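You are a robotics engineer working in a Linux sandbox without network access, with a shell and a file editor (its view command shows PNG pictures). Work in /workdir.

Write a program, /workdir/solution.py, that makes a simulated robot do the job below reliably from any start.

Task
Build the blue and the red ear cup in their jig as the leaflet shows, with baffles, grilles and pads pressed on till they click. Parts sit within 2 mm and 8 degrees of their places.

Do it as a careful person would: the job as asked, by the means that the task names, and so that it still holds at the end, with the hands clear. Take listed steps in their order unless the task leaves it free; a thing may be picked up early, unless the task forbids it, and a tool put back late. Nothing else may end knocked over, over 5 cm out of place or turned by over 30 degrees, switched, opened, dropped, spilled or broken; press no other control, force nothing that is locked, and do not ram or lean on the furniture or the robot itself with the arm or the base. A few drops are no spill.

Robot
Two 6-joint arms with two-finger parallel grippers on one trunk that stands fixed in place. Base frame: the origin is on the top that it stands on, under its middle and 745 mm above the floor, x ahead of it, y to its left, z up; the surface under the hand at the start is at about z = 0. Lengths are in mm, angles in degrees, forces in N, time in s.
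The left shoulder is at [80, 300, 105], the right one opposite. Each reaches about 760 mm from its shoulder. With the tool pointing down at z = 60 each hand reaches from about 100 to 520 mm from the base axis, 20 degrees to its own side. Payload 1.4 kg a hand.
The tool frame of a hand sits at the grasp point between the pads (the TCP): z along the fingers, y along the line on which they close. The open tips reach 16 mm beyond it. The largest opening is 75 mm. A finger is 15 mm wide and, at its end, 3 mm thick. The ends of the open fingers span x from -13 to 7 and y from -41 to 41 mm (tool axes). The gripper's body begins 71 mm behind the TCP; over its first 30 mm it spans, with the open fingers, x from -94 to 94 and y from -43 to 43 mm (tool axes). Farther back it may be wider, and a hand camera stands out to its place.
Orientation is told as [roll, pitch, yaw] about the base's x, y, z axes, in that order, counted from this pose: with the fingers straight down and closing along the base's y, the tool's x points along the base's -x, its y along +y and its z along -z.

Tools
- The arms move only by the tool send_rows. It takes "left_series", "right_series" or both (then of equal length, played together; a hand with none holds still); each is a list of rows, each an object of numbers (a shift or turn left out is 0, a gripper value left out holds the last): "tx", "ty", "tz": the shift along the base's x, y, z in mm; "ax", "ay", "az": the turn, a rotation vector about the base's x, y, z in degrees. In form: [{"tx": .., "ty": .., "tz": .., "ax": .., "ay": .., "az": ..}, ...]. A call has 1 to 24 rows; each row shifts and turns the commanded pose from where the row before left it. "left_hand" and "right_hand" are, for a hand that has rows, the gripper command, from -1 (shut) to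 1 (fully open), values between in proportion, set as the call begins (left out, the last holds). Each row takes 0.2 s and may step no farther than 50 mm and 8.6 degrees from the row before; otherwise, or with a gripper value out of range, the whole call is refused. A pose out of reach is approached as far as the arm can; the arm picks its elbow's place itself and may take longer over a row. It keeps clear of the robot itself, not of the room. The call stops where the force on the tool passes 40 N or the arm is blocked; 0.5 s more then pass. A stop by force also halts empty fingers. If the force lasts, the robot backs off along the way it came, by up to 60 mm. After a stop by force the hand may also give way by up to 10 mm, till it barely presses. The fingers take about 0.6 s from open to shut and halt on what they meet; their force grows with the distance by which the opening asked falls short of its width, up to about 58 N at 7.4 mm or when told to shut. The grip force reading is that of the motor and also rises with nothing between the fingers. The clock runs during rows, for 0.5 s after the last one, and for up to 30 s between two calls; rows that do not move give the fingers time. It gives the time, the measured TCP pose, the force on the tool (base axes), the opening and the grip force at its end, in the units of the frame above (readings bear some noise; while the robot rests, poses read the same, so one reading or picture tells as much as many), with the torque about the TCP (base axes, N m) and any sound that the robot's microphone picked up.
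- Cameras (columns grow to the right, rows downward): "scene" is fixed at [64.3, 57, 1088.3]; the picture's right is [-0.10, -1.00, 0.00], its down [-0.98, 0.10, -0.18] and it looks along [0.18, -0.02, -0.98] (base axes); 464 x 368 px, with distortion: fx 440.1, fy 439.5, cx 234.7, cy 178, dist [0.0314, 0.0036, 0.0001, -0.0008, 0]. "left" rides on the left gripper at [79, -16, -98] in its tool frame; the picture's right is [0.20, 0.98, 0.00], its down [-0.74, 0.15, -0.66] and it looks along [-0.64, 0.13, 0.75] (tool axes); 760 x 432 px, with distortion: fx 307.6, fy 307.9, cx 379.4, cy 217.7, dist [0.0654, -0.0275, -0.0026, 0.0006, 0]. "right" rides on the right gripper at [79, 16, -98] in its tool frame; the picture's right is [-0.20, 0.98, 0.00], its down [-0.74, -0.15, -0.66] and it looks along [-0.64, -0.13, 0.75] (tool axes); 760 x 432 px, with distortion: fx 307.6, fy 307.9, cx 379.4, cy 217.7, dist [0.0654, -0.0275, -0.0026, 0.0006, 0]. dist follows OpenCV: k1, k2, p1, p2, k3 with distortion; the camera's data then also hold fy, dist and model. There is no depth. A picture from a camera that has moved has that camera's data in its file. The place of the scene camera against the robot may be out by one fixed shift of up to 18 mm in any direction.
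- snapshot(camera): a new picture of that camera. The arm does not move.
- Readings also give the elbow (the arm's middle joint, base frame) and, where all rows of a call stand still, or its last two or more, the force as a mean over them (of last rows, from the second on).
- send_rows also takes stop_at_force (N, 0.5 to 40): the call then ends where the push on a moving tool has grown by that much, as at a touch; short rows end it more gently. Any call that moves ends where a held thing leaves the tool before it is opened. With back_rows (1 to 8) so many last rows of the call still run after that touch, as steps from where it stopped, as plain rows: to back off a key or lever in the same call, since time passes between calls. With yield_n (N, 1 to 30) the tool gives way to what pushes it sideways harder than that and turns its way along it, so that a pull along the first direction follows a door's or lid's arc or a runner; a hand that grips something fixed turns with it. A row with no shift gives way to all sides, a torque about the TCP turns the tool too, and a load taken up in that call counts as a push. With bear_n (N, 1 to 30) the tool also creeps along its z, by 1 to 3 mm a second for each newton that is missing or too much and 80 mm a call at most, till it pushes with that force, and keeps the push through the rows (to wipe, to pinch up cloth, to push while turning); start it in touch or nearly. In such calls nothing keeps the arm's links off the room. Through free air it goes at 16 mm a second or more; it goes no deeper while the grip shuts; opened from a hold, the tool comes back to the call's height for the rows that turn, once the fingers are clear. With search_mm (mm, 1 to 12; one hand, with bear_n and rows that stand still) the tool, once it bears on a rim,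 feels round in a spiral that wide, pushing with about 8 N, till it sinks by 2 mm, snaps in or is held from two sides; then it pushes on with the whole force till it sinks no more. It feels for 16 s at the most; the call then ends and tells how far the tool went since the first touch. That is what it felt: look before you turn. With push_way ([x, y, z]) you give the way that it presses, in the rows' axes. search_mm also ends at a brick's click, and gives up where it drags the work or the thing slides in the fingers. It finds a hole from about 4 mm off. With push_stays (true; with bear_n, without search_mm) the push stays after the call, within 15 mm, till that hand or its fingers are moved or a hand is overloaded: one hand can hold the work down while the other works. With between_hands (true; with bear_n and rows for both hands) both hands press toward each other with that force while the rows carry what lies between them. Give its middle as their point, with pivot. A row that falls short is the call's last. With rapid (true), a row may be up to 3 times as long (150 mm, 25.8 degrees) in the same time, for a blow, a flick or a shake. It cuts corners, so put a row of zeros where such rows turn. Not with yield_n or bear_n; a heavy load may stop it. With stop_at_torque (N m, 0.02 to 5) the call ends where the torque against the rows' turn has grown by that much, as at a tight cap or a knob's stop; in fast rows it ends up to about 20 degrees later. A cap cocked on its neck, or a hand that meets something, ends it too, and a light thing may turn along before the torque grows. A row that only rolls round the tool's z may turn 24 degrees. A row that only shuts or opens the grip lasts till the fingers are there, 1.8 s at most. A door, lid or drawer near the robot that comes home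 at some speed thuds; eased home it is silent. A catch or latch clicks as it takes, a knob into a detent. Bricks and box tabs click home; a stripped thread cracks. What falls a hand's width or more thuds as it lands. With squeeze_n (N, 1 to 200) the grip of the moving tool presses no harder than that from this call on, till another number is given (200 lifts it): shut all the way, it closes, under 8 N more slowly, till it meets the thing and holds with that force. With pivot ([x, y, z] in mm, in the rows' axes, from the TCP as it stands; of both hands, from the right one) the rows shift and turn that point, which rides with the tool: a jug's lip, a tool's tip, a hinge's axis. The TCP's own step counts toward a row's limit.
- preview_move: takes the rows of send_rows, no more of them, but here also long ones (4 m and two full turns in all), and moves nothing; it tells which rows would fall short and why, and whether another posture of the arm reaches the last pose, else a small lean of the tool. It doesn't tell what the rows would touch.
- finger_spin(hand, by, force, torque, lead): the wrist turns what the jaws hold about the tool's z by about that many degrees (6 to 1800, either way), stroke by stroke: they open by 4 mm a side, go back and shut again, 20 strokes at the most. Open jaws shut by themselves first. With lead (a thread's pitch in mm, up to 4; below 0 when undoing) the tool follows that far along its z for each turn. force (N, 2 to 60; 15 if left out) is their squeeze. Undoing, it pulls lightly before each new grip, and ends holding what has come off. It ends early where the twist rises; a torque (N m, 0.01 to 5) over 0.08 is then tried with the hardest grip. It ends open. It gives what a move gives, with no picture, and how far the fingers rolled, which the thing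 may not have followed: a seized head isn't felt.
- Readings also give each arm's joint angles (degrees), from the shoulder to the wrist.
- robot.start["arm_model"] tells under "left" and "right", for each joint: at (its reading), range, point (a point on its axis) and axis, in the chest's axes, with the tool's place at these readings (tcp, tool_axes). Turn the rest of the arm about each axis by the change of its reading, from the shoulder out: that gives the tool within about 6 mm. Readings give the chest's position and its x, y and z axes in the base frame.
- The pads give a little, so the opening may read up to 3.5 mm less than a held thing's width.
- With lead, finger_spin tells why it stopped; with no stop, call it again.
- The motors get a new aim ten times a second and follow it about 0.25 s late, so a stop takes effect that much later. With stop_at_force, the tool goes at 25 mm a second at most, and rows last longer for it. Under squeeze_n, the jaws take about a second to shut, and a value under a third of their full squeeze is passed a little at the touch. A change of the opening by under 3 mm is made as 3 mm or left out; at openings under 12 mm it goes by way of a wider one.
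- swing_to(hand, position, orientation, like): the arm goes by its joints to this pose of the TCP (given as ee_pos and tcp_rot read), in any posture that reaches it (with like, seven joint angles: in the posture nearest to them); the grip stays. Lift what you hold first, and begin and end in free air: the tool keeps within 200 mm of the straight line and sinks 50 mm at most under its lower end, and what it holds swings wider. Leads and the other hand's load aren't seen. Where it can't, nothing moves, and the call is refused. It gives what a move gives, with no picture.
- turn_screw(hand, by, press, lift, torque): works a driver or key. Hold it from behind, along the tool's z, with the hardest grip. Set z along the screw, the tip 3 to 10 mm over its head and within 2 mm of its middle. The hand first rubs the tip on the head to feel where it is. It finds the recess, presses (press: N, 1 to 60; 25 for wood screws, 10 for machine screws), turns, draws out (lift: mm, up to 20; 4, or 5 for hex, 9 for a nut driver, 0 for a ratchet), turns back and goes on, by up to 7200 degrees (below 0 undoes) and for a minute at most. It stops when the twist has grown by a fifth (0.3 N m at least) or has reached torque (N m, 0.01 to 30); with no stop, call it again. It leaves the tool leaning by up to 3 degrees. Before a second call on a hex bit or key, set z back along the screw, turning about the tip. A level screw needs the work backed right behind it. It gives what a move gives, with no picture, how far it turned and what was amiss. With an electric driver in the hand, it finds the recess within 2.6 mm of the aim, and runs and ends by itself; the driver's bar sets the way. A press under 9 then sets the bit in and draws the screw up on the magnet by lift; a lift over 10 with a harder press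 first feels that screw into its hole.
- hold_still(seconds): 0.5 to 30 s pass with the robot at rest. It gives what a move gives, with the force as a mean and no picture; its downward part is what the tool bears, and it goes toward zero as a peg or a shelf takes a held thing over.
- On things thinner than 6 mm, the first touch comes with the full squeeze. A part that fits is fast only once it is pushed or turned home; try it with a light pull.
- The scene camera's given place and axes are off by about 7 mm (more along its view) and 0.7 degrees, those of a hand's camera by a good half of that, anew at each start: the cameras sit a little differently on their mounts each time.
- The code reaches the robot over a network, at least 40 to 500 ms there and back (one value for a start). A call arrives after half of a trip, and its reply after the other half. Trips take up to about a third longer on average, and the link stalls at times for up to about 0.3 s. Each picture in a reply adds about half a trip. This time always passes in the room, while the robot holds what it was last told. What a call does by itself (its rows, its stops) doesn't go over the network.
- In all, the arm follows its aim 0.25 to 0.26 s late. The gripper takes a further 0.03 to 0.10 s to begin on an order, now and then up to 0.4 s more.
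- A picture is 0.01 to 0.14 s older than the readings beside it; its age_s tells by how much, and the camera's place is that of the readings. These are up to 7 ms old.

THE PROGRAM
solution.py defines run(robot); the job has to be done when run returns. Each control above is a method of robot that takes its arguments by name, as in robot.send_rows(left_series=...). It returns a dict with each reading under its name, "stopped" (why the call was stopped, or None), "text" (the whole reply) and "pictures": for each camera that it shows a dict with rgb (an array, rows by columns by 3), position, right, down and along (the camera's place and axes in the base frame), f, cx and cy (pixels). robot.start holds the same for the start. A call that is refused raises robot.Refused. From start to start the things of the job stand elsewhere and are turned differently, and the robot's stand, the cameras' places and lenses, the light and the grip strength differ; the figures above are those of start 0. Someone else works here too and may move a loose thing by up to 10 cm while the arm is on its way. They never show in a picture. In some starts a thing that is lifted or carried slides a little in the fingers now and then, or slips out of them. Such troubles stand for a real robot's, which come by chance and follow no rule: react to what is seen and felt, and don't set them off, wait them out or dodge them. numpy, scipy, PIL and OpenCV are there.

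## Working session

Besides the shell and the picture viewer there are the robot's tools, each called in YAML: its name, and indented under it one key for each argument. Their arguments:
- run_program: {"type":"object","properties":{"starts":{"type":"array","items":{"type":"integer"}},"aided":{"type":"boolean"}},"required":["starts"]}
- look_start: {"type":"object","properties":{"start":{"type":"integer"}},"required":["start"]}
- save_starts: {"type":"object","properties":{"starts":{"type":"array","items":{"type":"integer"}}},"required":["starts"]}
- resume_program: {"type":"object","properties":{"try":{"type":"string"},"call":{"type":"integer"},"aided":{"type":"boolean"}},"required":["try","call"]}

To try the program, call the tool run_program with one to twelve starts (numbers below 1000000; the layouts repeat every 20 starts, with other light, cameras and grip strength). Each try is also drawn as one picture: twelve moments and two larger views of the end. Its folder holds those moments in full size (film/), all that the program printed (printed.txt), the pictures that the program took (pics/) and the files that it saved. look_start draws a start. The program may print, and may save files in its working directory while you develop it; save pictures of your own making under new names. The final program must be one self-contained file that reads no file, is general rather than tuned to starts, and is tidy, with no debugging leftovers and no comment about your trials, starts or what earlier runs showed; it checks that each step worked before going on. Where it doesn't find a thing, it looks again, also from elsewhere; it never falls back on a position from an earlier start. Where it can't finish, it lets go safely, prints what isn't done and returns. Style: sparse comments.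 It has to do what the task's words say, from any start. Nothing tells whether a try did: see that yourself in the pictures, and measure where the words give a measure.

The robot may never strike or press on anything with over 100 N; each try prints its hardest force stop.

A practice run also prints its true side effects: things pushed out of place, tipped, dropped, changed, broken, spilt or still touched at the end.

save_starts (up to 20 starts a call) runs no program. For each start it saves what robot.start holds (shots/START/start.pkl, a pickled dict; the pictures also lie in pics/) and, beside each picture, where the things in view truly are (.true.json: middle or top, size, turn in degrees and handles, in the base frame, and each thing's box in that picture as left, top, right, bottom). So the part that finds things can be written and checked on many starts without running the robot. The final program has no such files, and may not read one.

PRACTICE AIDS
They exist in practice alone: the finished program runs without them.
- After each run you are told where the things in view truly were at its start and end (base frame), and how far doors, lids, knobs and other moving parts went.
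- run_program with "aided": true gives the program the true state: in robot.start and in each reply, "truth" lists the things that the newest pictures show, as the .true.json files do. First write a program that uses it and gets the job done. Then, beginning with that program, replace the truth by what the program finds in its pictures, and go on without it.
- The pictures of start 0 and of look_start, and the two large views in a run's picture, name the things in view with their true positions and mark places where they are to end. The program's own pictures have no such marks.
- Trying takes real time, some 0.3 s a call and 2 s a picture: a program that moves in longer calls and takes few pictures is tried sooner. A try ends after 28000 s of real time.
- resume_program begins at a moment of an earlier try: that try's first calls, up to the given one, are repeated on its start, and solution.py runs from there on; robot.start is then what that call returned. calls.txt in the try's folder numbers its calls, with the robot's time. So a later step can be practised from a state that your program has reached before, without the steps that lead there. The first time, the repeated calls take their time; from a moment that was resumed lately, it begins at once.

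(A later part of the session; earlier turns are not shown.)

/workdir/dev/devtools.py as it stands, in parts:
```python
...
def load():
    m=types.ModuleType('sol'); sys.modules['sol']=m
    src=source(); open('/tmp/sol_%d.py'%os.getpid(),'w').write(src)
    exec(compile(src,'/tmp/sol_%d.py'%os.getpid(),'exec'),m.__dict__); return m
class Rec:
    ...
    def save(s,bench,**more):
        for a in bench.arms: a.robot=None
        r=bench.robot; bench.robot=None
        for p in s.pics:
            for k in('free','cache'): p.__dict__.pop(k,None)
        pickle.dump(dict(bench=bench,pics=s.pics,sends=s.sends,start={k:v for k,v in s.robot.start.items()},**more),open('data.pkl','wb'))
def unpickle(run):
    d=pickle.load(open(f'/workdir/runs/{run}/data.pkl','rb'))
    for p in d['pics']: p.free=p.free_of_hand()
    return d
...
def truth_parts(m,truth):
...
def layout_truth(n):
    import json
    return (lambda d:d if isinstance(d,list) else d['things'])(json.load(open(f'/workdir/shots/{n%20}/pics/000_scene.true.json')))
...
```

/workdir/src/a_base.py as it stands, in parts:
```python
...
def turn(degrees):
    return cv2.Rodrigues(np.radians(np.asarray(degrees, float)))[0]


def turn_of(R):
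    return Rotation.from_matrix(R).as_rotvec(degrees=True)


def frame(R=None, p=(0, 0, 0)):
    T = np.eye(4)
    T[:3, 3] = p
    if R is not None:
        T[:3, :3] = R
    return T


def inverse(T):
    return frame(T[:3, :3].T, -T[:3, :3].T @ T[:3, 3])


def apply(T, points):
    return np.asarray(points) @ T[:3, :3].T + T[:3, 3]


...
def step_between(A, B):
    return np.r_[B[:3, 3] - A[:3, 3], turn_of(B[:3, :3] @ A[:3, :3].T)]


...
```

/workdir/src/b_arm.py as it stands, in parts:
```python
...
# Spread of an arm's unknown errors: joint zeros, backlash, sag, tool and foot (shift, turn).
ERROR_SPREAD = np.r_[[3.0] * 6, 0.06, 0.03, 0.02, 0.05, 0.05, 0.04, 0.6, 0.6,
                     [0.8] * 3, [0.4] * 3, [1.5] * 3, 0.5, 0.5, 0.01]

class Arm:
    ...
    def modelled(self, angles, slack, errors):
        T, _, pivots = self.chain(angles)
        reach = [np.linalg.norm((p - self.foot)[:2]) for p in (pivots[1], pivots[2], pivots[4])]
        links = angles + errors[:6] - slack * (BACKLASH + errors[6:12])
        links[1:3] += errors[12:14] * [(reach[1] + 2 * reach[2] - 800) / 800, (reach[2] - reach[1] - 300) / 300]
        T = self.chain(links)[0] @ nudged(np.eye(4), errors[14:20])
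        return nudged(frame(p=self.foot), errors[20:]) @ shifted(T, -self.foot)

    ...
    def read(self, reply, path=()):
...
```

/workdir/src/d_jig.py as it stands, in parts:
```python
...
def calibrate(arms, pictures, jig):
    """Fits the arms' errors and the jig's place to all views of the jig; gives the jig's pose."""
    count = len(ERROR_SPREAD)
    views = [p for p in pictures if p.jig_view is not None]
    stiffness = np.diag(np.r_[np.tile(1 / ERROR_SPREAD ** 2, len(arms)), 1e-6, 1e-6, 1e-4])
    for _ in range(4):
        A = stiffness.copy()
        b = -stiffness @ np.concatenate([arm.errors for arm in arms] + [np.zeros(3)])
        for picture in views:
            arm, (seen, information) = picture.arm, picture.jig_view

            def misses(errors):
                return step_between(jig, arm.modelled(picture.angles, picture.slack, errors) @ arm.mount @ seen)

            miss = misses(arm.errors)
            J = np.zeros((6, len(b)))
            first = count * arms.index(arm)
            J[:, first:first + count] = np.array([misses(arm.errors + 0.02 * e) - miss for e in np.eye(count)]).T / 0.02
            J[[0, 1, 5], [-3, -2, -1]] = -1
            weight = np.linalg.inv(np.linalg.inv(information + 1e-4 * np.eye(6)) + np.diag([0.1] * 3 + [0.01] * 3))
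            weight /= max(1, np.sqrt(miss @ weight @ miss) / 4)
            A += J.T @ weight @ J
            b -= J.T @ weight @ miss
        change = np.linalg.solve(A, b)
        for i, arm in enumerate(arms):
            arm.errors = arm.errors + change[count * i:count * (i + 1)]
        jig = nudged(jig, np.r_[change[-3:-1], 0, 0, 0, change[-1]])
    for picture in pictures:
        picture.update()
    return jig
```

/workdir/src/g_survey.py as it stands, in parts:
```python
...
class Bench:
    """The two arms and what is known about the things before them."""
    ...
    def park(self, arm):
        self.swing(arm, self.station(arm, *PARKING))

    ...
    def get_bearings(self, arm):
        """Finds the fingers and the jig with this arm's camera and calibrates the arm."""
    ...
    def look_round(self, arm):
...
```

View /tmp/v.png

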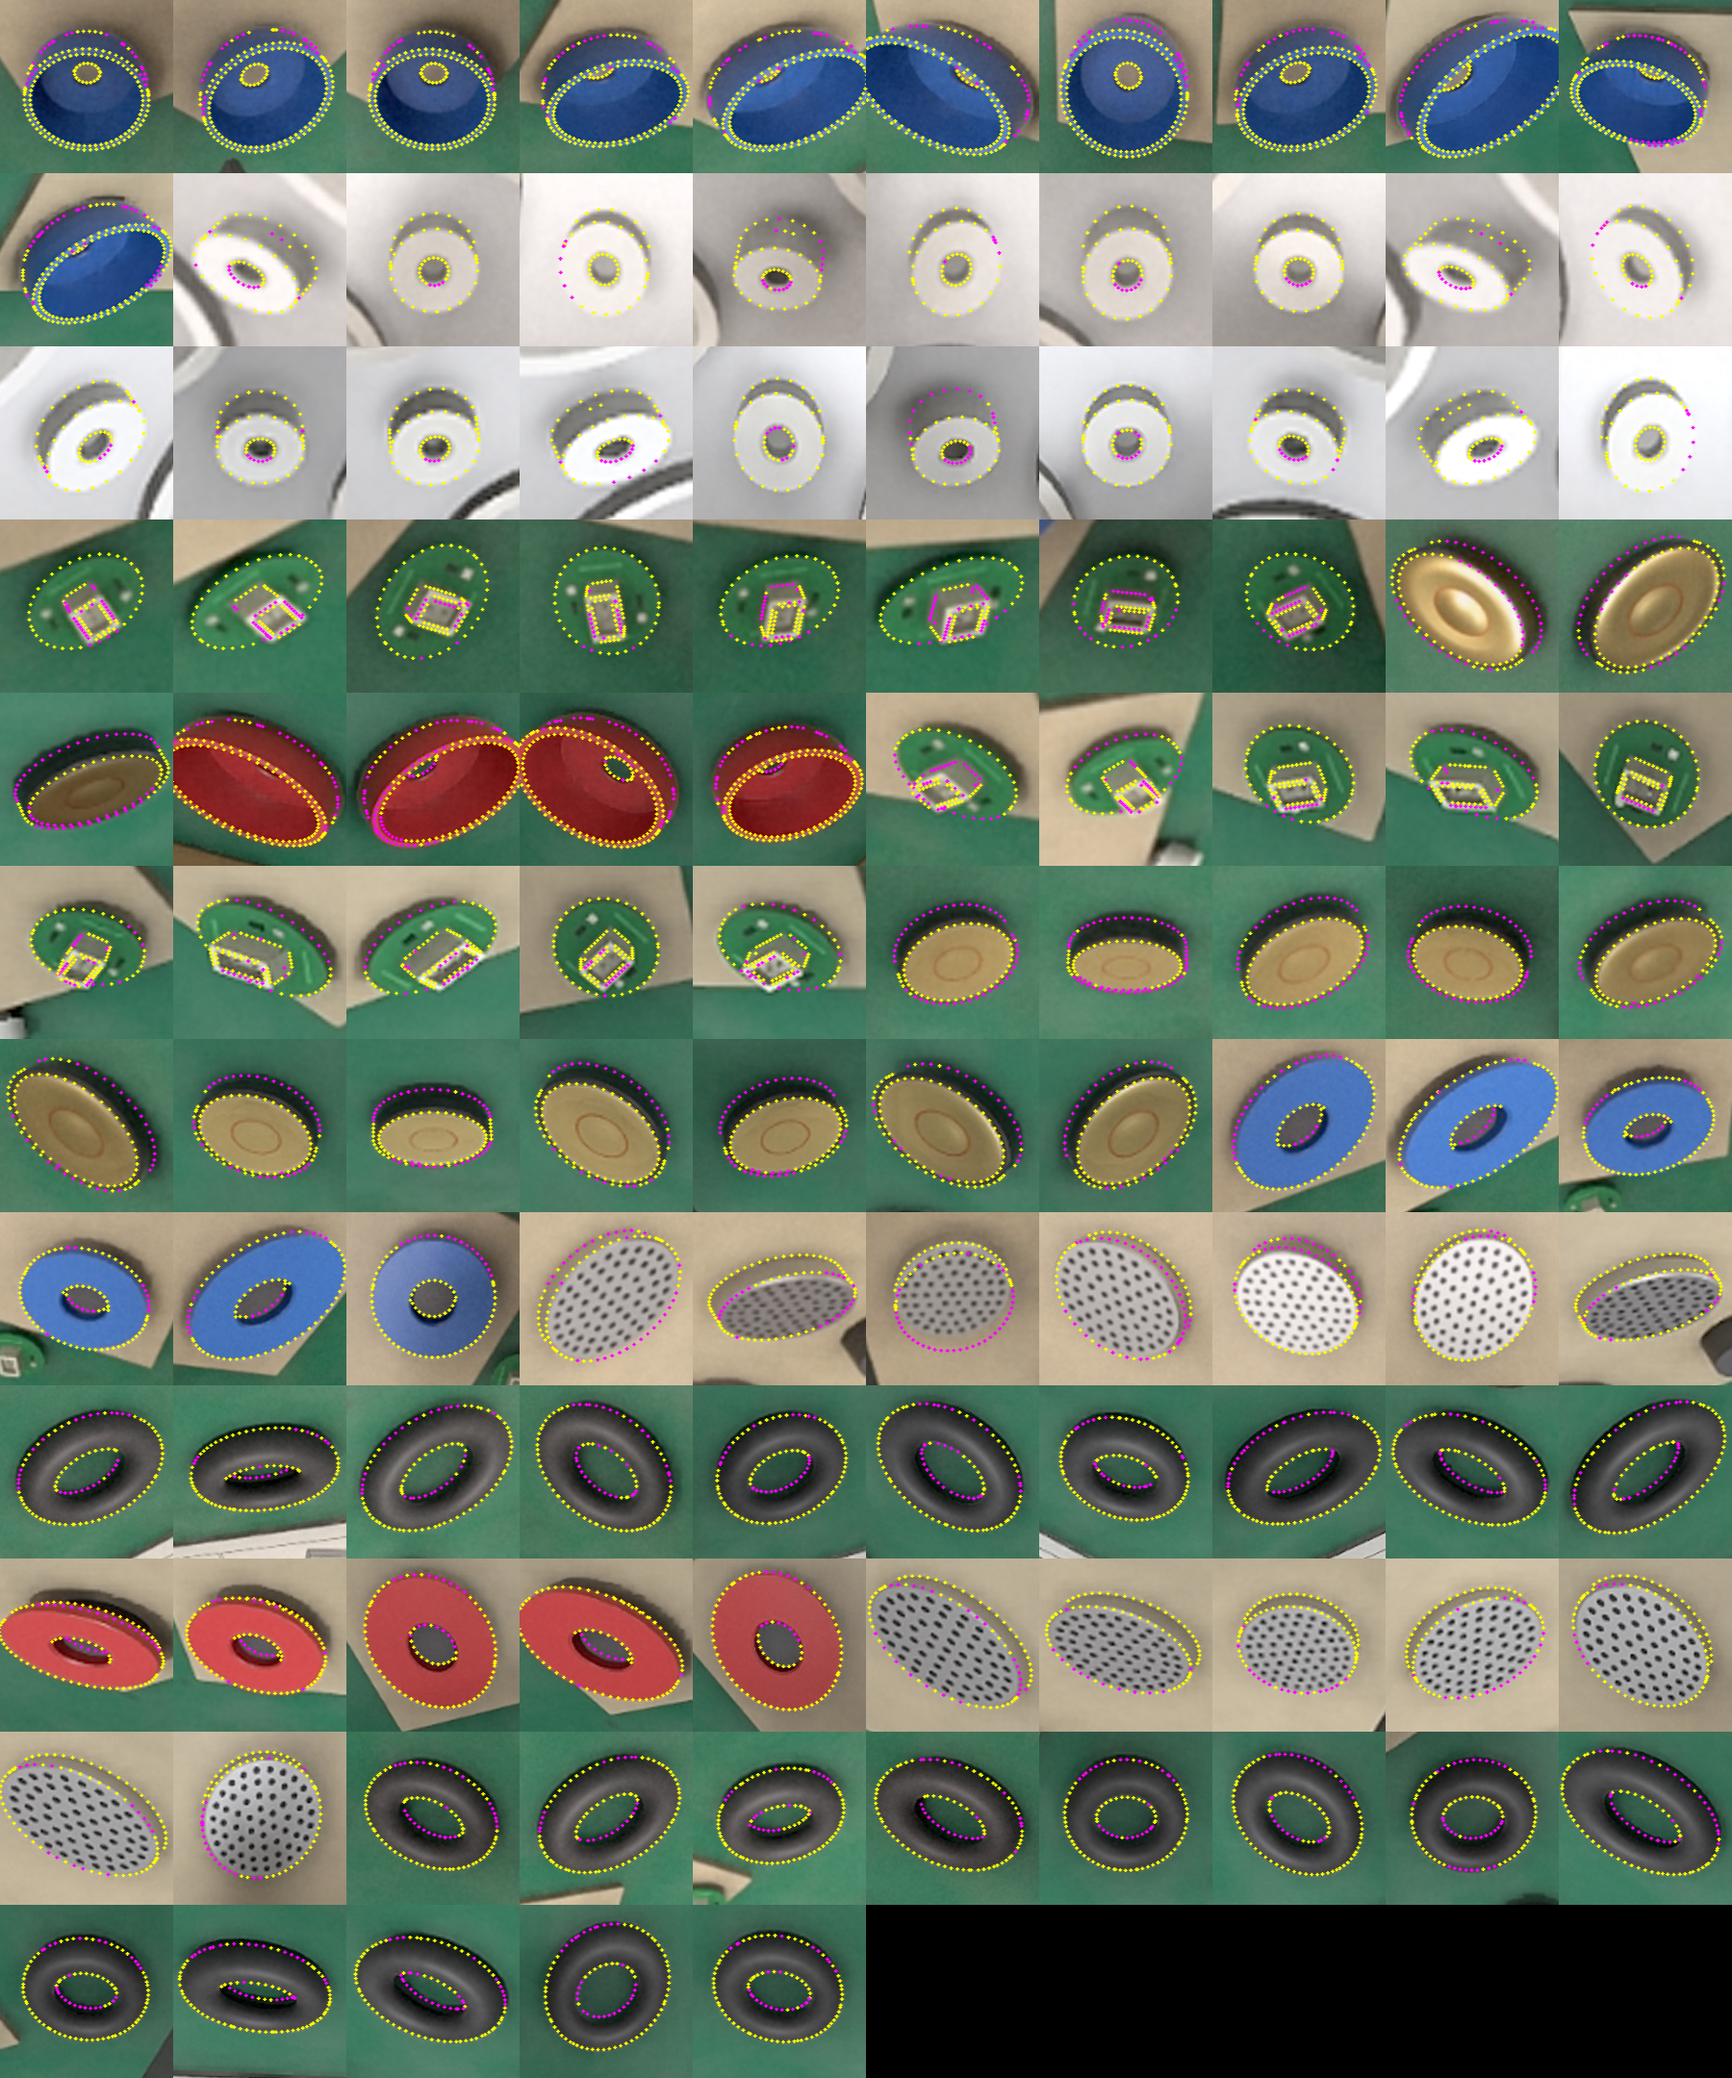

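```bash
cd /workdir; cat > dev/t4.py <<'E'
import sys; sys.path.insert(0,'/workdir/dev')
import devtools as D, numpy as np, pickle
from scipy.optimize import least_squares
np.set_printoptions(precision=2,suppress=True,linewidth=220)
m=D.load(); d=D.unpickle('011_start0'); b=d['bench']; P=d['pics']
parts=D.truth_parts(m,D.layout_truth(0)); res=[r for r in pickle.load(open('/tmp/res.pkl','rb')) if r[2]>.5 and parts[r[0]].t['tilt']==0]
for arm in b.arms:
    V=[p for p in b.pictures if p.jig_view is not None and p.arm is arm]
    R=[r for r in res if P[r[1]].arm is arm]
    base=np.r_[m.ERROR_SPREAD[:20],[30]*3,1.5,1.5,.01]
    for name,spr in (('free',base),('notilt',np.r_[base[:23],[.01]*3]),('notilt,tool',np.r_[base[:14],[4]*3,[1]*3,base[20:23],[.01]*3])):
        def f(x,raw=False):
            jig=m.frame(m.turn([0,0,x[28]]),(296+x[26],-35+x[27],8)); C={}
            def cam(p):
                if p.index not in C: C[p.index]=arm.modelled(p.angles,p.slack,x[:26])@arm.mount
                return C[p.index]
            E=[];F=[]
            for p in V:
                seen,info=p.jig_view
                e=m.step_between(jig,cam(p)@seen)
                W=np.linalg.inv(np.linalg.inv(info)+np.diag([.1]*3+[.01]*3))
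                E.append(e if raw else np.linalg.cholesky(W).T@e)
            for ip,i,share,seen in R:
                c=cam(P[i]); a=m.apply(m.inverse(c),parts[ip].middle); s=m.apply(seen,m.Z*parts[ip].shape.height/2)
                F.append((a[:2]/a[2]-s[:2]/s[2])*a[2])
            return (np.array(E),np.array(F)) if raw else np.r_[np.ravel(E),np.ravel(F)/.6,x/np.r_[spr,10,10,2]]
        r=least_squares(f,np.zeros(29),loss='soft_l1',f_scale=2); x=r.x; E,F=f(x,True)
        print(arm.side,name,'cost %.1f'%(2*r.cost),len(R),'rms',np.sqrt((E**2).mean(0)),np.sqrt((F**2).mean(0)),'\n     off',x[:6],'sag',x[12:14],'tool',x[14:20],'foot',x[20:26],'jig',x[26:],'\n     at rest',m.step_between(arm.rest,arm.modelled(arm.zero,0,x[:26])))
E
python3 dev/t4.py
```

```text
left free cost 192.2 46 rms [0.32 0.65 0.95 0.26 0.34 0.07] [0.7  0.65] 
     off [ 0.26  1.2   0.79  4.79 -1.   -0.49] sag [0.08 0.87] tool [ 0.11  0.16 -6.91 -0.39 -0.06 -0.02] foot [25.48  5.32 -7.7   0.07 -1.28 -0.  ] jig [ 0.6   0.48 -0.04] 
     at rest [ 0.72  1.81  2.31 -0.47  5.42 -0.69]
left notilt cost 301.0 46 rms [0.33 0.61 0.94 0.47 0.97 0.08] [0.76 0.84] 
     off [ 0.51  0.35  1.13  4.77 -0.69 -0.28] sag [0.69 0.98] tool [ 0.27 -0.27 -7.33 -0.49 -0.22  0.06] foot [26.07  5.08 -5.63  0.01 -0.01 -0.  ] jig [ 0.73  0.39 -0.11] 
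     at rest [ 2.31  0.64  0.39 -0.11  6.14 -0.83]
left notilt,tool cost 266.3 46 rms [0.33 0.61 0.98 0.47 0.97 0.08] [0.75 0.82] 
     off [ 0.51  0.47  0.78  5.03 -0.68 -0.29] sag [0.67 0.34] tool [  0.17  -0.25 -10.31  -0.48  -0.22   0.04] foot [25.94  5.07 -9.39  0.01 -0.01 -0.  ] jig [ 0.74  0.39 -0.11] 
     at rest [ 2.97  0.73  0.34 -0.12  6.19 -0.83]
right free cost 144.0 58 rms [0.47 0.44 0.38 0.11 0.35 0.1 ] [0.71 0.43] 
     off [-0.21  0.34  0.05 -2.57 -0.51  0.54] sag [0.28 1.27] tool [ 0.18  0.4  -1.39  0.18 -0.15 -0.06] foot [-10.24  -0.71   1.86  -0.07  -0.54  -0.  ] jig [ 0.6   0.25 -0.  ] 
     at rest [-0.71  0.54  2.24  0.27 -2.83 -0.68]
right notilt cost 177.3 58 rms [0.55 0.45 0.5  0.2  0.58 0.09] [0.65 0.52] 
     off [-0.1  -0.03  0.32 -2.69 -0.39  0.63] sag [0.4  1.59] tool [ 0.27  0.63 -0.75  0.25 -0.2  -0.1 ] foot [-10.04  -0.79   4.04  -0.01  -0.01  -0.  ] jig [0.63 0.24 0.01] 
     at rest [-0.06  0.92  1.46  0.14 -2.55 -0.63]
right notilt,tool cost 173.3 58 rms [0.61 0.42 0.51 0.21 0.58 0.09] [0.64 0.53] 
     off [-0.12  0.05  0.31 -2.74 -0.41  0.5 ] sag [0.38 1.17] tool [ 0.28  0.79 -2.54  0.27 -0.22  0.02] foot [-10.04  -0.83   2.66  -0.01  -0.01  -0.  ] jig [0.65 0.26 0.01] 
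     at rest [ 0.11  0.9   1.41  0.14 -2.55 -0.64]
```

```bash
cd /workdir; python3 - <<'E'
s=open('/workdir/src/b_arm.py').read()
s=s.replace("[0.8] * 3, [0.4] * 3, [1.5] * 3, 0.5, 0.5, 0.01]","[1.5] * 3, [0.4] * 3, [25.0] * 3, 0.5, 0.5, 0.01]")
s=s.replace("np.r_[[3.0] * 6, 0.06","np.r_[1, 1.5, 1.5, 4, 1.5, 1.5, 0.06")
open('/workdir/src/b_arm.py','w').write(s)
s=open('/workdir/src/d_jig.py').read()
s=s.replace('''        for picture in views:
            arm, (seen''','''        for i, arm in enumerate(arms):
            # The readings are within a few millimetres where the arm starts.
            drift = [(arm.modelled(arm.zero, 0, arm.errors + 0.02 * e) - arm.rest)[:3, 3] for e in np.eye(count + 1, count)]
            J, own = (drift[:-1] - drift[-1]).T / 0.02, slice(count * i, count * (i + 1))
            A[own, own] += J.T @ J / 9
            b[own] -= J.T @ drift[-1] / 9
        for picture in views:
            arm, (seen''')
open('/workdir/src/d_jig.py','w').write(s)
E
cat > dev/t1.py <<'E'
import sys; sys.path.insert(0,'/workdir/dev')
import devtools as D, numpy as np, time, copy, pickle
np.set_printoptions(precision=2,suppress=True,linewidth=220)
m=D.load(); d=D.unpickle('011_start0'); b=d['bench']
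b.jig=m.calibrate(b.arms,b.pictures,b.jig); print(b.jig[:3,3],m.turn_of(b.jig[:3,:3]))
for a in b.arms: print(a.errors)
E
python3 dev/t1.py
cat > solution.py <<'E'
import sys; sys.path.insert(0,'/workdir/dev')
import devtools, traceback
def run(robot):
    m=devtools.load(); rec=devtools.Rec(m,robot)
    b=m.Bench(robot)
    try:
        b.park(b.arms[1])
        for arm in b.arms:
            b.get_bearings(arm)
            b.pictures+=b.look_round(arm)
            rec('errors',arm.errors,b.jig[:3,3],m.turn_of(b.jig[:3,:3]))
    except Exception: rec('EXC',traceback.format_exc()); print('EXC')
    rec.save(b)
E
```

```text
[296.83 -35.     8.  ] [0.   0.   0.29]
[ 0.39  0.72  1.    5.09 -0.74 -0.05 -0.02 -0.01  0.04  0.01 -0.06 -0.01  0.23  1.23  0.36  0.49 -4.56 -0.16 -0.1  -0.02 26.79  3.66 -7.08  0.14 -1.4  -0.  ]
[-0.05  0.31 -0.54 -2.26 -0.74  0.39 -0.03  0.01  0.01 -0.05 -0.03  0.    0.02  0.66  0.09  0.41 -1.67  0.23 -0.18  0.01 -9.82 -3.72  0.13 -0.5  -0.58 -0.  ]
```

run_program:
  starts: [35,38,21,22,23,26]

```text
start 35: the program ran to its end; ended at 125 s after 117 calls; force stops 0; side effects: none; picture: runs/012_start35/film.png
truly, at the start (base frame, mm): cup shell middle [282.0, 179.0, 18.0], turned 7.0 degrees; lamp lens middle [350.0, -58.0, 5.0], turned -98.0 degrees; round lamp board middle [421.0, 132.0, 7.0], turned -90.0 degrees; speaker driver middle [297.0, 107.0, 14.0], turned 25.0 degrees; cup shell middle [439.0, 44.0, 12.0], turned -41.0 degrees; lamp lens middle [357.0, 38.0, 9.0], turned 87.0 degrees; round lamp board middle [469.0, -34.0, 7.0], turned 136.0 degrees; speaker driver middle [289.0, -47.0, 10.0], turned 177.0 degrees; baffle ring middle [399.0, 410.0, 18.0], turned -90.0 degrees; speaker grille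 middle [317.0, 415.0, 16.0], turned -90.0 degrees; ear pad middle [358.0, 321.0, 14.0], turned -48.0 degrees; baffle ring middle [399.0, -280.0, 18.0], turned -90.0 degrees; speaker grille middle [317.0, -285.0, 16.0], turned -90.0 degrees; ear pad middle [462.0, -188.0, 12.0], turned 97.0 degrees; small driver carton middle [657.0, -405.0, 50.0], turned -95.0 degrees; leaflet middle [613.0, 34.0, 133.0], turned -92.0 degrees
truly, at the end (base frame, mm): cup shell middle [282.0, 179.0, 18.0], turned 7.0 degrees; lamp lens middle [350.0, -58.0, 5.0], turned -98.0 degrees; round lamp board middle [421.0, 132.0, 7.0], turned -90.0 degrees; speaker driver middle [297.0, 107.0, 14.0], turned 25.0 degrees; cup shell middle [439.0, 44.0, 12.0], turned -41.0 degrees; lamp lens middle [357.0, 38.0, 9.0], turned 87.0 degrees; round lamp board middle [469.0, -34.0, 7.0], turned 136.0 degrees; speaker driver middle [289.0, -47.0, 10.0], turned 177.0 degrees; baffle ring middle [399.0, 410.0, 18.0], turned -90.0 degrees; speaker grille middle [317.0, 415.0, 16.0], turned -90.0 degrees; ear pad middle [358.0, 321.0, 14.0], turned -48.0 degrees; baffle ring middle [399.0, -280.0, 18.0], turned -90.0 degrees; speaker grille middle [317.0, -285.0, 16.0], turned -90.0 degrees; ear pad middle [462.0, -188.0, 12.0], turned 97.0 degrees; small pad carton middle [657.0, 545.0, 50.0], turned -92.0 degrees
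EXC

start 38: the program ran to its end; ended at 10 s after 14 calls; force stops 0; side effects: none; picture: runs/012_start38/film.png
truly, at the start (base frame, mm): cup shell middle [381.0, 180.0, 12.0], turned 100.0 degrees; lamp lens middle [176.0, 190.0, 5.0], turned -57.0 degrees; round lamp board middle [348.0, 59.0, 7.0], turned 7.0 degrees; speaker driver middle [202.0, 22.0, 14.0], turned -43.0 degrees; cup shell middle [405.0, -94.0, 16.0], turned -150.0 degrees; lamp lens middle [171.0, 109.0, 5.0], turned -4.0 degrees; round lamp board middle [429.0, -7.0, 7.0], turned -75.0 degrees; speaker driver middle [193.0, -87.0, 6.0], turned 124.0 degrees; baffle ring middle [349.0, 410.0, 18.0], turned -90.0 degrees; speaker grille middle [328.0, 323.0, 10.0], turned -61.0 degrees; ear pad middle [541.0, 317.0, 8.0], turned 38.0 degrees; baffle ring middle [348.0, -281.0, 18.0], turned -90.0 degrees; speaker grille middle [339.0, -195.0, 10.0], turned -122.0 degrees; ear pad middle [310.0, -21.0, 14.0], turned 83.0 degrees; small driver carton middle [607.0, -405.0, 50.0], turned -95.0 degrees; leaflet middle [583.0, 25.0, 133.0], turned -91.0 degrees
truly, at the end (base frame, mm): cup shell middle [381.0, 180.0, 12.0], turned 100.0 degrees; round lamp board middle [348.0, 59.0, 7.0], turned 7.0 degrees; speaker driver middle [202.0, 22.0, 14.0], turned -43.0 degrees; cup shell middle [405.0, -94.0, 16.0], turned -150.0 degrees; lamp lens middle [171.0, 109.0, 5.0], turned -4.0 degrees; round lamp board middle [429.0, -7.0, 7.0], turned -75.0 degrees; speaker driver middle [193.0, -87.0, 6.0], turned 124.0 degrees; baffle ring middle [349.0, 410.0, 18.0], turned -90.0 degrees; speaker grille middle [328.0, 323.0, 10.0], turned -61.0 degrees; ear pad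 middle [541.0, 317.0, 8.0], turned 38.0 degrees; baffle ring middle [348.0, -281.0, 18.0], turned -90.0 degrees; speaker grille middle [339.0, -195.0, 10.0], turned -122.0 degrees; ear pad middle [310.0, -21.0, 14.0], turned 83.0 degrees; leaflet middle [583.0, 25.0, 133.0], turned -91.0 degrees; small driver carton middle [607.0, -405.0, 50.0], turned -95.0 degrees; small pad carton middle [607.0, 545.0, 50.0], turned -92.0 degrees
EXC

start 21: the program ran to its end; ended at 144 s after 142 calls; force stops 0; side effects: none; picture: runs/012_start21/film.png
truly, at the start (base frame, mm): cup shell middle [114.0, 128.0, 12.0], turned -61.0 degrees; lamp lens middle [507.0, 291.0, 5.0], turned -159.0 degrees; round lamp board middle [325.0, 165.0, 13.0], turned -112.0 degrees; speaker driver middle [201.0, 23.0, 6.0], turned 61.0 degrees; cup shell middle [286.0, -313.0, 18.0], turned 144.0 degrees; lamp lens middle [390.0, 46.0, 5.0], turned -127.0 degrees; round lamp board middle [395.0, -130.0, 7.0], turned -64.0 degrees; speaker driver middle [500.0, -406.0, 6.0], turned 22.0 degrees; baffle ring middle [399.0, 260.0, 18.0], turned -90.0 degrees; speaker grille middle [317.0, 265.0, 16.0], turned -90.0 degrees; ear pad middle [496.0, 220.0, 8.0], turned 117.0 degrees; baffle ring middle [399.0, -430.0, 18.0], turned -90.0 degrees; speaker grille middle [317.0, -435.0, 16.0], turned -90.0 degrees; ear pad middle [266.0, -219.0, 12.0], turned -58.0 degrees; leaflet middle [600.0, -89.0, 133.0], turned -93.0 degrees; small pad carton middle [657.0, 395.0, 50.0], turned -92.0 degrees
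truly, at the end (base frame, mm): cup shell middle [114.0, 128.0, 12.0], turned -61.0 degrees; lamp lens middle [507.0, 291.0, 5.0], turned -159.0 degrees; speaker driver middle [201.0, 23.0, 6.0], turned 61.0 degrees; cup shell middle [286.0, -313.0, 18.0], turned 144.0 degrees; lamp lens middle [390.0, 46.0, 5.0], turned -127.0 degrees; round lamp board middle [395.0, -130.0, 7.0], turned -64.0 degrees; speaker driver middle [500.0, -406.0, 6.0], turned 22.0 degrees; baffle ring middle [399.0, 260.0, 18.0], turned -90.0 degrees; speaker grille middle [317.0, 265.0, 16.0], turned -90.0 degrees; ear pad middle [496.0, 220.0, 8.0], turned 117.0 degrees; baffle ring middle [399.0, -430.0, 18.0], turned -90.0 degrees; speaker grille middle [317.0, -435.0, 16.0], turned -90.0 degrees; ear pad middle [266.0, -219.0, 12.0], turned -58.0 degrees; small pad carton middle [657.0, 395.0, 50.0], turned -92.0 degrees; small driver carton middle [657.0, -555.0, 50.0], turned -95.0 degrees; leaflet middle [600.0, -89.0, 133.0], turned -93.0 degrees

start 22: the program ran to its end; ended at 156 s after 142 calls; force stops 0; side effects: none; picture: runs/012_start22/film.png
truly, at the start (base frame, mm): cup shell middle [400.0, 428.0, 12.0], turned 16.0 degrees; lamp lens middle [465.0, -130.0, 5.0], turned 83.0 degrees; round lamp board middle [229.0, 399.0, 7.0], turned -12.0 degrees; speaker driver middle [437.0, 37.0, 6.0], turned -153.0 degrees; cup shell middle [171.0, -287.0, 12.0], turned -80.0 degrees; lamp lens middle [475.0, -212.0, 5.0], turned -151.0 degrees; round lamp board middle [468.0, -451.0, 7.0], turned -99.0 degrees; speaker driver middle [322.0, -133.0, 14.0], turned -149.0 degrees; baffle ring middle [399.0, 310.0, 18.0], turned -90.0 degrees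; speaker grille middle [397.0, 181.0, 10.0], turned -92.0 degrees; ear pad middle [211.0, -23.0, 8.0], turned 59.0 degrees; baffle ring middle [399.0, -380.0, 18.0], turned -90.0 degrees; speaker grille middle [317.0, -385.0, 16.0], turned -90.0 degrees; ear pad middle [291.0, -229.0, 14.0], turned 126.0 degrees; small pad carton middle [657.0, 445.0, 50.0], turned -92.0 degrees; leaflet middle [611.0, -54.0, 133.0], turned -92.0 degrees
truly, at the end (base frame, mm): cup shell middle [400.0, 428.0, 12.0], turned 16.0 degrees; lamp lens middle [465.0, -130.0, 5.0], turned 83.0 degrees; round lamp board middle [229.0, 399.0, 7.0], turned -12.0 degrees; speaker driver middle [437.0, 37.0, 6.0], turned -153.0 degrees; cup shell middle [171.0, -287.0, 12.0], turned -80.0 degrees; lamp lens middle [475.0, -212.0, 5.0], turned -151.0 degrees; round lamp board middle [468.0, -451.0, 7.0], turned -99.0 degrees; speaker driver middle [322.0, -133.0, 14.0], turned -149.0 degrees; baffle ring middle [399.0, 310.0, 18.0], turned -90.0 degrees; speaker grille middle [397.0, 181.0, 10.0], turned -92.0 degrees; ear pad middle [211.0, -23.0, 8.0], turned 59.0 degrees; baffle ring middle [399.0, -380.0, 18.0], turned -90.0 degrees; speaker grille middle [317.0, -385.0, 16.0], turned -90.0 degrees; ear pad middle [291.0, -229.0, 14.0], turned 126.0 degrees; small pad carton middle [657.0, 445.0, 50.0], turned -92.0 degrees; small driver carton middle [657.0, -505.0, 50.0], turned -95.0 degrees

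start 23: the program ran to its end; ended at 171 s after 120 calls; force stops 0; side effects: none; picture: runs/012_start23/film.png
truly, at the start (base frame, mm): cup shell middle [127.0, 149.0, 12.0], turned 44.0 degrees; lamp lens middle [392.0, 460.0, 5.0], turned 14.0 degrees; round lamp board middle [163.0, -17.0, 7.0], turned -100.0 degrees; speaker driver middle [415.0, 26.0, 6.0], turned 36.0 degrees; cup shell middle [440.0, -70.0, 12.0], turned -174.0 degrees; lamp lens middle [96.0, -122.0, 5.0], turned -168.0 degrees; round lamp board middle [448.0, -135.0, 7.0], turned -159.0 degrees; speaker driver middle [357.0, -67.0, 6.0], turned -108.0 degrees; baffle ring middle [399.0, 360.0, 18.0], turned -90.0 degrees; speaker grille middle [317.0, 365.0, 16.0], turned -90.0 degrees; ear pad middle [372.0, 249.0, 14.0], turned -155.0 degrees; baffle ring middle [400.0, -331.0, 18.0], turned -95.0 degrees; speaker grille middle [315.0, -267.0, 12.0], turned -84.0 degrees; ear pad middle [600.0, -214.0, 8.0], turned -29.0 degrees; leaflet middle [622.0, 74.0, 133.0], turned -94.0 degrees; small driver carton middle [657.0, -455.0, 50.0], turned -95.0 degrees
truly, at the end (base frame, mm): cup shell middle [127.0, 149.0, 12.0], turned 44.0 degrees; round lamp board middle [163.0, -17.0, 7.0], turned -100.0 degrees; speaker driver middle [415.0, 26.0, 6.0], turned 36.0 degrees; cup shell middle [440.0, -70.0, 12.0], turned -174.0 degrees; lamp lens middle [96.0, -122.0, 5.0], turned -168.0 degrees; round lamp board middle [448.0, -135.0, 7.0], turned -159.0 degrees; speaker driver middle [357.0, -67.0, 6.0], turned -108.0 degrees; baffle ring middle [399.0, 360.0, 18.0], turned -90.0 degrees; speaker grille middle [317.0, 365.0, 16.0], turned -90.0 degrees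; ear pad middle [372.0, 249.0, 14.0], turned -155.0 degrees; baffle ring middle [400.0, -331.0, 18.0], turned -95.0 degrees; speaker grille middle [315.0, -267.0, 12.0], turned -84.0 degrees; ear pad middle [600.0, -214.0, 8.0], turned -29.0 degrees; small pad carton middle [657.0, 495.0, 50.0], turned -92.0 degrees; small driver carton middle [657.0, -455.0, 50.0], turned -95.0 degrees
EXC

start 26: the program ran to its end; ended at 201 s after 142 calls; force stops 0; side effects: none; picture: runs/012_start26/film.png
truly, at the start (base frame, mm): cup shell middle [436.0, -60.0, 12.0], turned 65.0 degrees; lamp lens middle [350.0, 365.0, 5.0], turned -68.0 degrees; round lamp board middle [133.0, 183.0, 7.0], turned 55.0 degrees; speaker driver middle [200.0, -48.0, 6.0], turned 8.0 degrees; cup shell middle [437.0, -174.0, 12.0], turned -123.0 degrees; lamp lens middle [251.0, -47.0, 13.0], turned -127.0 degrees; round lamp board middle [297.0, -100.0, 15.0], turned -156.0 degrees; speaker driver middle [373.0, -305.0, 12.0], turned 157.0 degrees; baffle ring middle [399.0, 260.0, 18.0], turned -90.0 degrees; speaker grille middle [317.0, 265.0, 16.0], turned -90.0 degrees; baffle ring middle [399.0, -430.0, 18.0], turned -90.0 degrees; speaker grille middle [317.0, -435.0, 16.0], turned -90.0 degrees; ear pad middle [167.0, -222.0, 8.0], turned -26.0 degrees; small pad carton middle [657.0, 395.0, 50.0], turned -92.0 degrees; leaflet middle [605.0, -6.0, 133.0], turned -87.0 degrees; small driver carton middle [657.0, -555.0, 50.0], turned -95.0 degrees
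truly, at the end (base frame, mm): cup shell middle [436.0, -60.0, 12.0], turned 65.0 degrees; lamp lens middle [350.0, 365.0, 5.0], turned -68.0 degrees; speaker driver middle [200.0, -48.0, 6.0], turned 8.0 degrees; cup shell middle [437.0, -174.0, 12.0], turned -123.0 degrees; lamp lens middle [251.0, -47.0, 13.0], turned -127.0 degrees; round lamp board middle [297.0, -100.0, 15.0], turned -156.0 degrees; speaker driver middle [373.0, -305.0, 12.0], turned 157.0 degrees; baffle ring middle [399.0, 260.0, 18.0], turned -90.0 degrees; speaker grille middle [317.0, 265.0, 16.0], turned -90.0 degrees; baffle ring middle [399.0, -430.0, 18.0], turned -90.0 degrees; speaker grille middle [317.0, -435.0, 16.0], turned -90.0 degrees; ear pad middle [167.0, -222.0, 8.0], turned -26.0 degrees; small pad carton middle [657.0, 395.0, 50.0], turned -92.0 degrees; small driver carton middle [657.0, -555.0, 50.0], turned -95.0 degrees
```

```bash
cd /workdir; for s in 35 38 23; do echo == $s; grep -v '^    [0-9]\|^  pic' runs/012_start$s/log.txt | cut -c1-200 | tail -12; done; for s in 21 22 26; do grep 'errors\|mount' runs/012_start$s/log.txt; done
```

```text
== 35
    b.pictures+=b.look_round(arm)
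                ~~~~~~~~~~~~^^^^^
  File "/tmp/sol_2197.py", line 890, in look_round
    if self.swing(arm, self.station(arm, *station), gap=0, rest=2):
       ~~~~~~~~~~^^^^^^^^^^^^^^^^^^^^^^^^^^^^^^^^^^^^^^^^^^^^^^^^^
  File "/tmp/sol_2197.py", line 831, in swing
    arm.run(path, **options)
    ~~~~~~~^^^^^^^^^^^^^^^^^
  File "/tmp/sol_2197.py", line 250, in run
    raise Trouble("the %s arm was stopped (%s)" % (self.side, reply["stopped"] or "out of reach"))
sol.Trouble: the right arm was stopped (stopped in row 8 (right hand): the arm was blocked (forearm on something outside); the commanded pose is now the measured one)

== 38
[7] mount left [0.7 3.6 0.8] 1.0
[8] EXC Traceback (most recent call last):
  File "solution.py", line 9, in run
    b.get_bearings(arm)
    ~~~~~~~~~~~~~~^^^^^
  File "/tmp/sol_2205.py", line 871, in get_bearings
    raise Trouble("the jig was not found")
sol.Trouble: the jig was not found

== 23
    b.pictures+=b.look_round(arm)
                ~~~~~~~~~~~~^^^^^
  File "/tmp/sol_2188.py", line 890, in look_round
    if self.swing(arm, self.station(arm, *station), gap=0, rest=2):
       ~~~~~~~~~~^^^^^^^^^^^^^^^^^^^^^^^^^^^^^^^^^^^^^^^^^^^^^^^^^
  File "/tmp/sol_2188.py", line 831, in swing
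    arm.run(path, **options)
    ~~~~~~~^^^^^^^^^^^^^^^^^
  File "/tmp/sol_2188.py", line 250, in run
    raise Trouble("the %s arm was stopped (%s)" % (self.side, reply["stopped"] or "out of reach"))
sol.Trouble: the right arm was stopped (stopped in row 10 (right hand): the arm was blocked; the commanded pose is now the measured one)

[7] mount left [-5.3  1.   7.9] 1.0
[49] errors [-0.14  0.57 -0.35  6.59 -1.48  1.39 -0.03 -0.02  0.03  0.01 -0.02  0.01  0.08  0.86 -0.53  0.52 -2.39 -0.3  -0.26 -0.13 26.17  4.06 -8.94  0.2  -0.91  0.  ] [294.96 -82.62   8.  ] [ 0.    0.   -0.18]
[56] mount right [-1.4  1.3  7.5] 1.0
[107] errors [ 0.19  0.09  0.25 -2.44  0.61  2.95  0.01  0.    0.01  0.   -0.02  0.    0.13  0.23 -0.57  0.49 -1.39  0.05 -0.13  0.18 -9.21 -2.04  2.2  -0.3  -0.47  0.  ] [296.33 -83.69   8.  ] [ 0.    0.   -0.03]
[8] mount left [1.7 3.1 0.6] 0.98
[52] errors [-0.03  0.13  0.42  3.08 -0.01 -1.54  0.02 -0.    0.02  0.01 -0.07  0.02  0.36  0.39 -0.81 -0.06 -2.05 -0.   -0.58  0.11 14.93 -1.78 -4.37 -0.19 -0.82  0.  ] [300.06 -34.84   8.  ] [0.   0.   0.54]
[60] mount right [-1.   1.5  3. ] 0.99
[112] errors [ 0.16 -0.05  0.48 -0.05 -0.07  0.9  -0.03  0.01 -0.   -0.   -0.01  0.    0.3   0.58 -0.06 -0.15 -2.15  0.17 -0.22  0.07  3.21 -1.24 -1.48 -0.21 -0.72  0.  ] [297.14 -35.     8.  ] [0.   0.   0.06]
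[9] mount left [-3.6  0.6  0.2] 0.99
[62] errors [-0.09  0.61  0.39  1.54 -1.53  2.29 -0.06  0.01  0.02 -0.07 -0.12  0.03  0.14  1.05 -0.53  0.28 -3.61 -0.28 -0.1  -0.18  9.14  5.11 -3.65  0.03 -1.09  0.  ] [295.65 -83.36   8.  ] [ 0.    0.   -0.22]
[70] mount right [0.4 0.2 0.2] 0.95
[126] errors [ 0.56 -0.35  0.56 -2.11  2.2  -1.07 -0.03 -0.   -0.01  0.01 -0.05 -0.    0.18  0.14  0.03  0.18 -1.01 -0.05 -0.32 -0.09 -6.28  2.98  1.68 -0.22 -0.39  0.  ] [296.99 -83.44   8.  ] [ 0.    0.   -0.11]
```

```bash
cd /workdir; for s in 35 23; do echo == $s; grep  '^    [0-9]' runs/012_start$s/log.txt | cut -c1-260 | tail -3; done; python3 -c "
import cv2,numpy as np
a=[cv2.imread(f'/workdir/runs/012_start{s}/film.png') for s in (35,23)]; print(a[0].shape)
cv2.imwrite('/tmp/v.png',a[0]); cv2.imwrite('/tmp/v2.png',a[1])"; ls runs/012_start35/film
```

```text
== 35
    120s r n9 tip [ 232.4 -219.8  134.3] F [3.6 2.5 0.9] gap 0.0 {'right_hand': -1.0} 
    123s r n8 tip [ 241.2 -349.9  133.5] F [-0.6  1.7  0.4] gap 0.0 {'right_hand': -1.0} 
    125s r n8 tip [ 196.7 -425.6  138.8] F [1.8 3.1 0.8] gap 0.0 {'right_hand': -1.0} ['the right forearm leant on something, up to 41 N', 'hardest press of base, trunk or arm so far: 38 N', 'stops so far: 1', 'stopped in row 8 (right hand): the arm was blocke
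== 23
    164s r n8 tip [ 246.6 -349.   133.7] F [-2.8  1.2 -1.3] gap 0.0 {'right_hand': -1.0} 
    168s r n8 tip [ 173.3 -463.2  132.2] F [-0.3  3.1 -1.2] gap 0.0 {'right_hand': -1.0} 
    171s r n11 tip [ 246.1 -461.9  133.9] F [ 4.8 -1.9  2.1] gap 0.0 {'right_hand': -1.0} ['the right forearm leant on something, up to 23 N', 'stops so far: 1', 'stopped in row 10 (right hand): the arm was blocked; the commanded pose is now the measured one']
(1000, 1280, 3)
00_0s.png
01_12s.png
02_24s.png
03_32s.png
04_45s.png
05_56s.png
06_70s.png
07_84s.png
08_95s.png
09_103s.png
10_115s.png
11_125s.png
```

View /tmp/v.png

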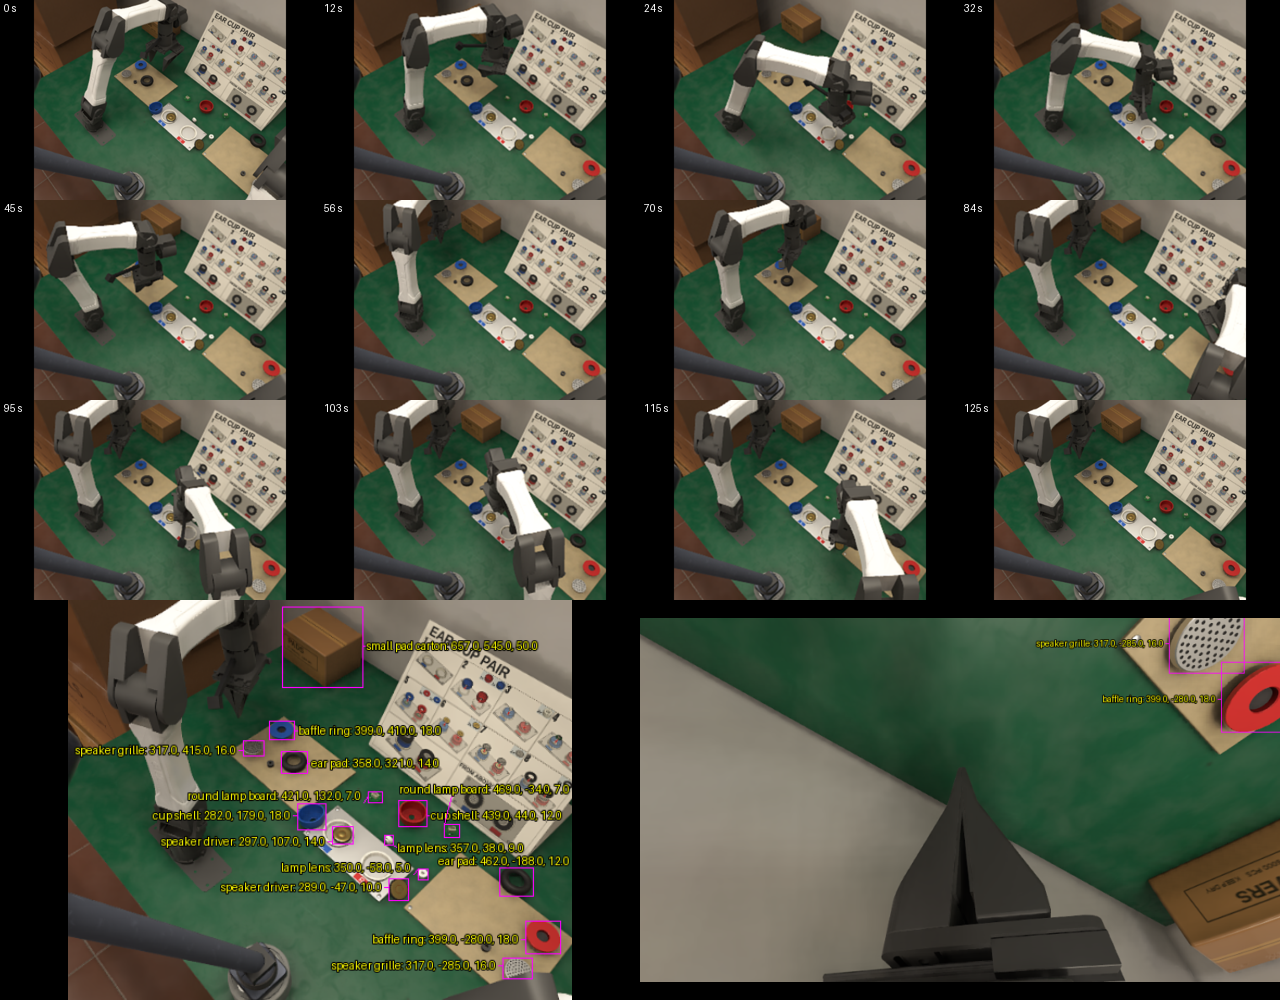

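```bash
cd /workdir; python3 -c "
import cv2,numpy as np
ims=[cv2.resize(cv2.imread(f'/workdir/shots/{s}/pics/000_scene.png'),(371,294)) for s in range(20)]
for i,a in enumerate(ims): cv2.putText(a,str(i),(5,25),0,.8,(0,255,255),2)
cv2.imwrite('/tmp/v.png',np.vstack([np.hstack(ims[i:i+5]) for i in range(0,20,5)]))
import json
for s in range(20):
    d=json.load(open(f'/workdir/shots/{s}/pics/000_scene.json')); print(s,np.round(d['position']),np.round(d['along'],2),end='; ')
"
```

```text
0 [  64.   57. 1088.] [ 0.18 -0.02 -0.98]; 1 [-270.  971. 1414.] [ 0.32 -0.57 -0.75]; 2 [-112.  467.  919.] [ 0.44 -0.36 -0.82]; 3 [  72.  352. 1054.] [ 0.18 -0.26 -0.95]; 4 [-120.  162. 1408.] [ 0.32 -0.06 -0.95]; 5 [ 66. -70. 980.] [ 0.32  0.11 -0.94]; 6 [-189.  650. 1150.] [ 0.33 -0.5  -0.8 ]; 7 [-291. -394.  727.] [ 0.57  0.48 -0.66]; 8 [-488.  748. 1377.] [ 0.5  -0.42 -0.76]; 9 [-20. 634. 930.] [ 0.32 -0.46 -0.83]; 10 [-89. 557. 826.] [ 0.3  -0.54 -0.78]; 11 [-118.  420.  923.] [ 0.32 -0.37 -0.87]; 12 [-130.  431.  757.] [ 0.48 -0.5  -0.72]; 13 [-168. -302. 1438.] [ 0.33  0.24 -0.91]; 14 [-203.  527.  870.] [ 0.5  -0.43 -0.75]; 15 [  -7. -347.  878.] [ 0.32  0.5  -0.8 ]; 16 [-317.  562. 1093.] [ 0.49 -0.39 -0.78]; 17 [-143.  107. 1110.] [ 0.26  0.01 -0.97]; 18 [-60. 478. 841.] [ 0.36 -0.46 -0.82]; 19 [-113.  489.  818.] [ 0.4  -0.48 -0.78]; 
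```

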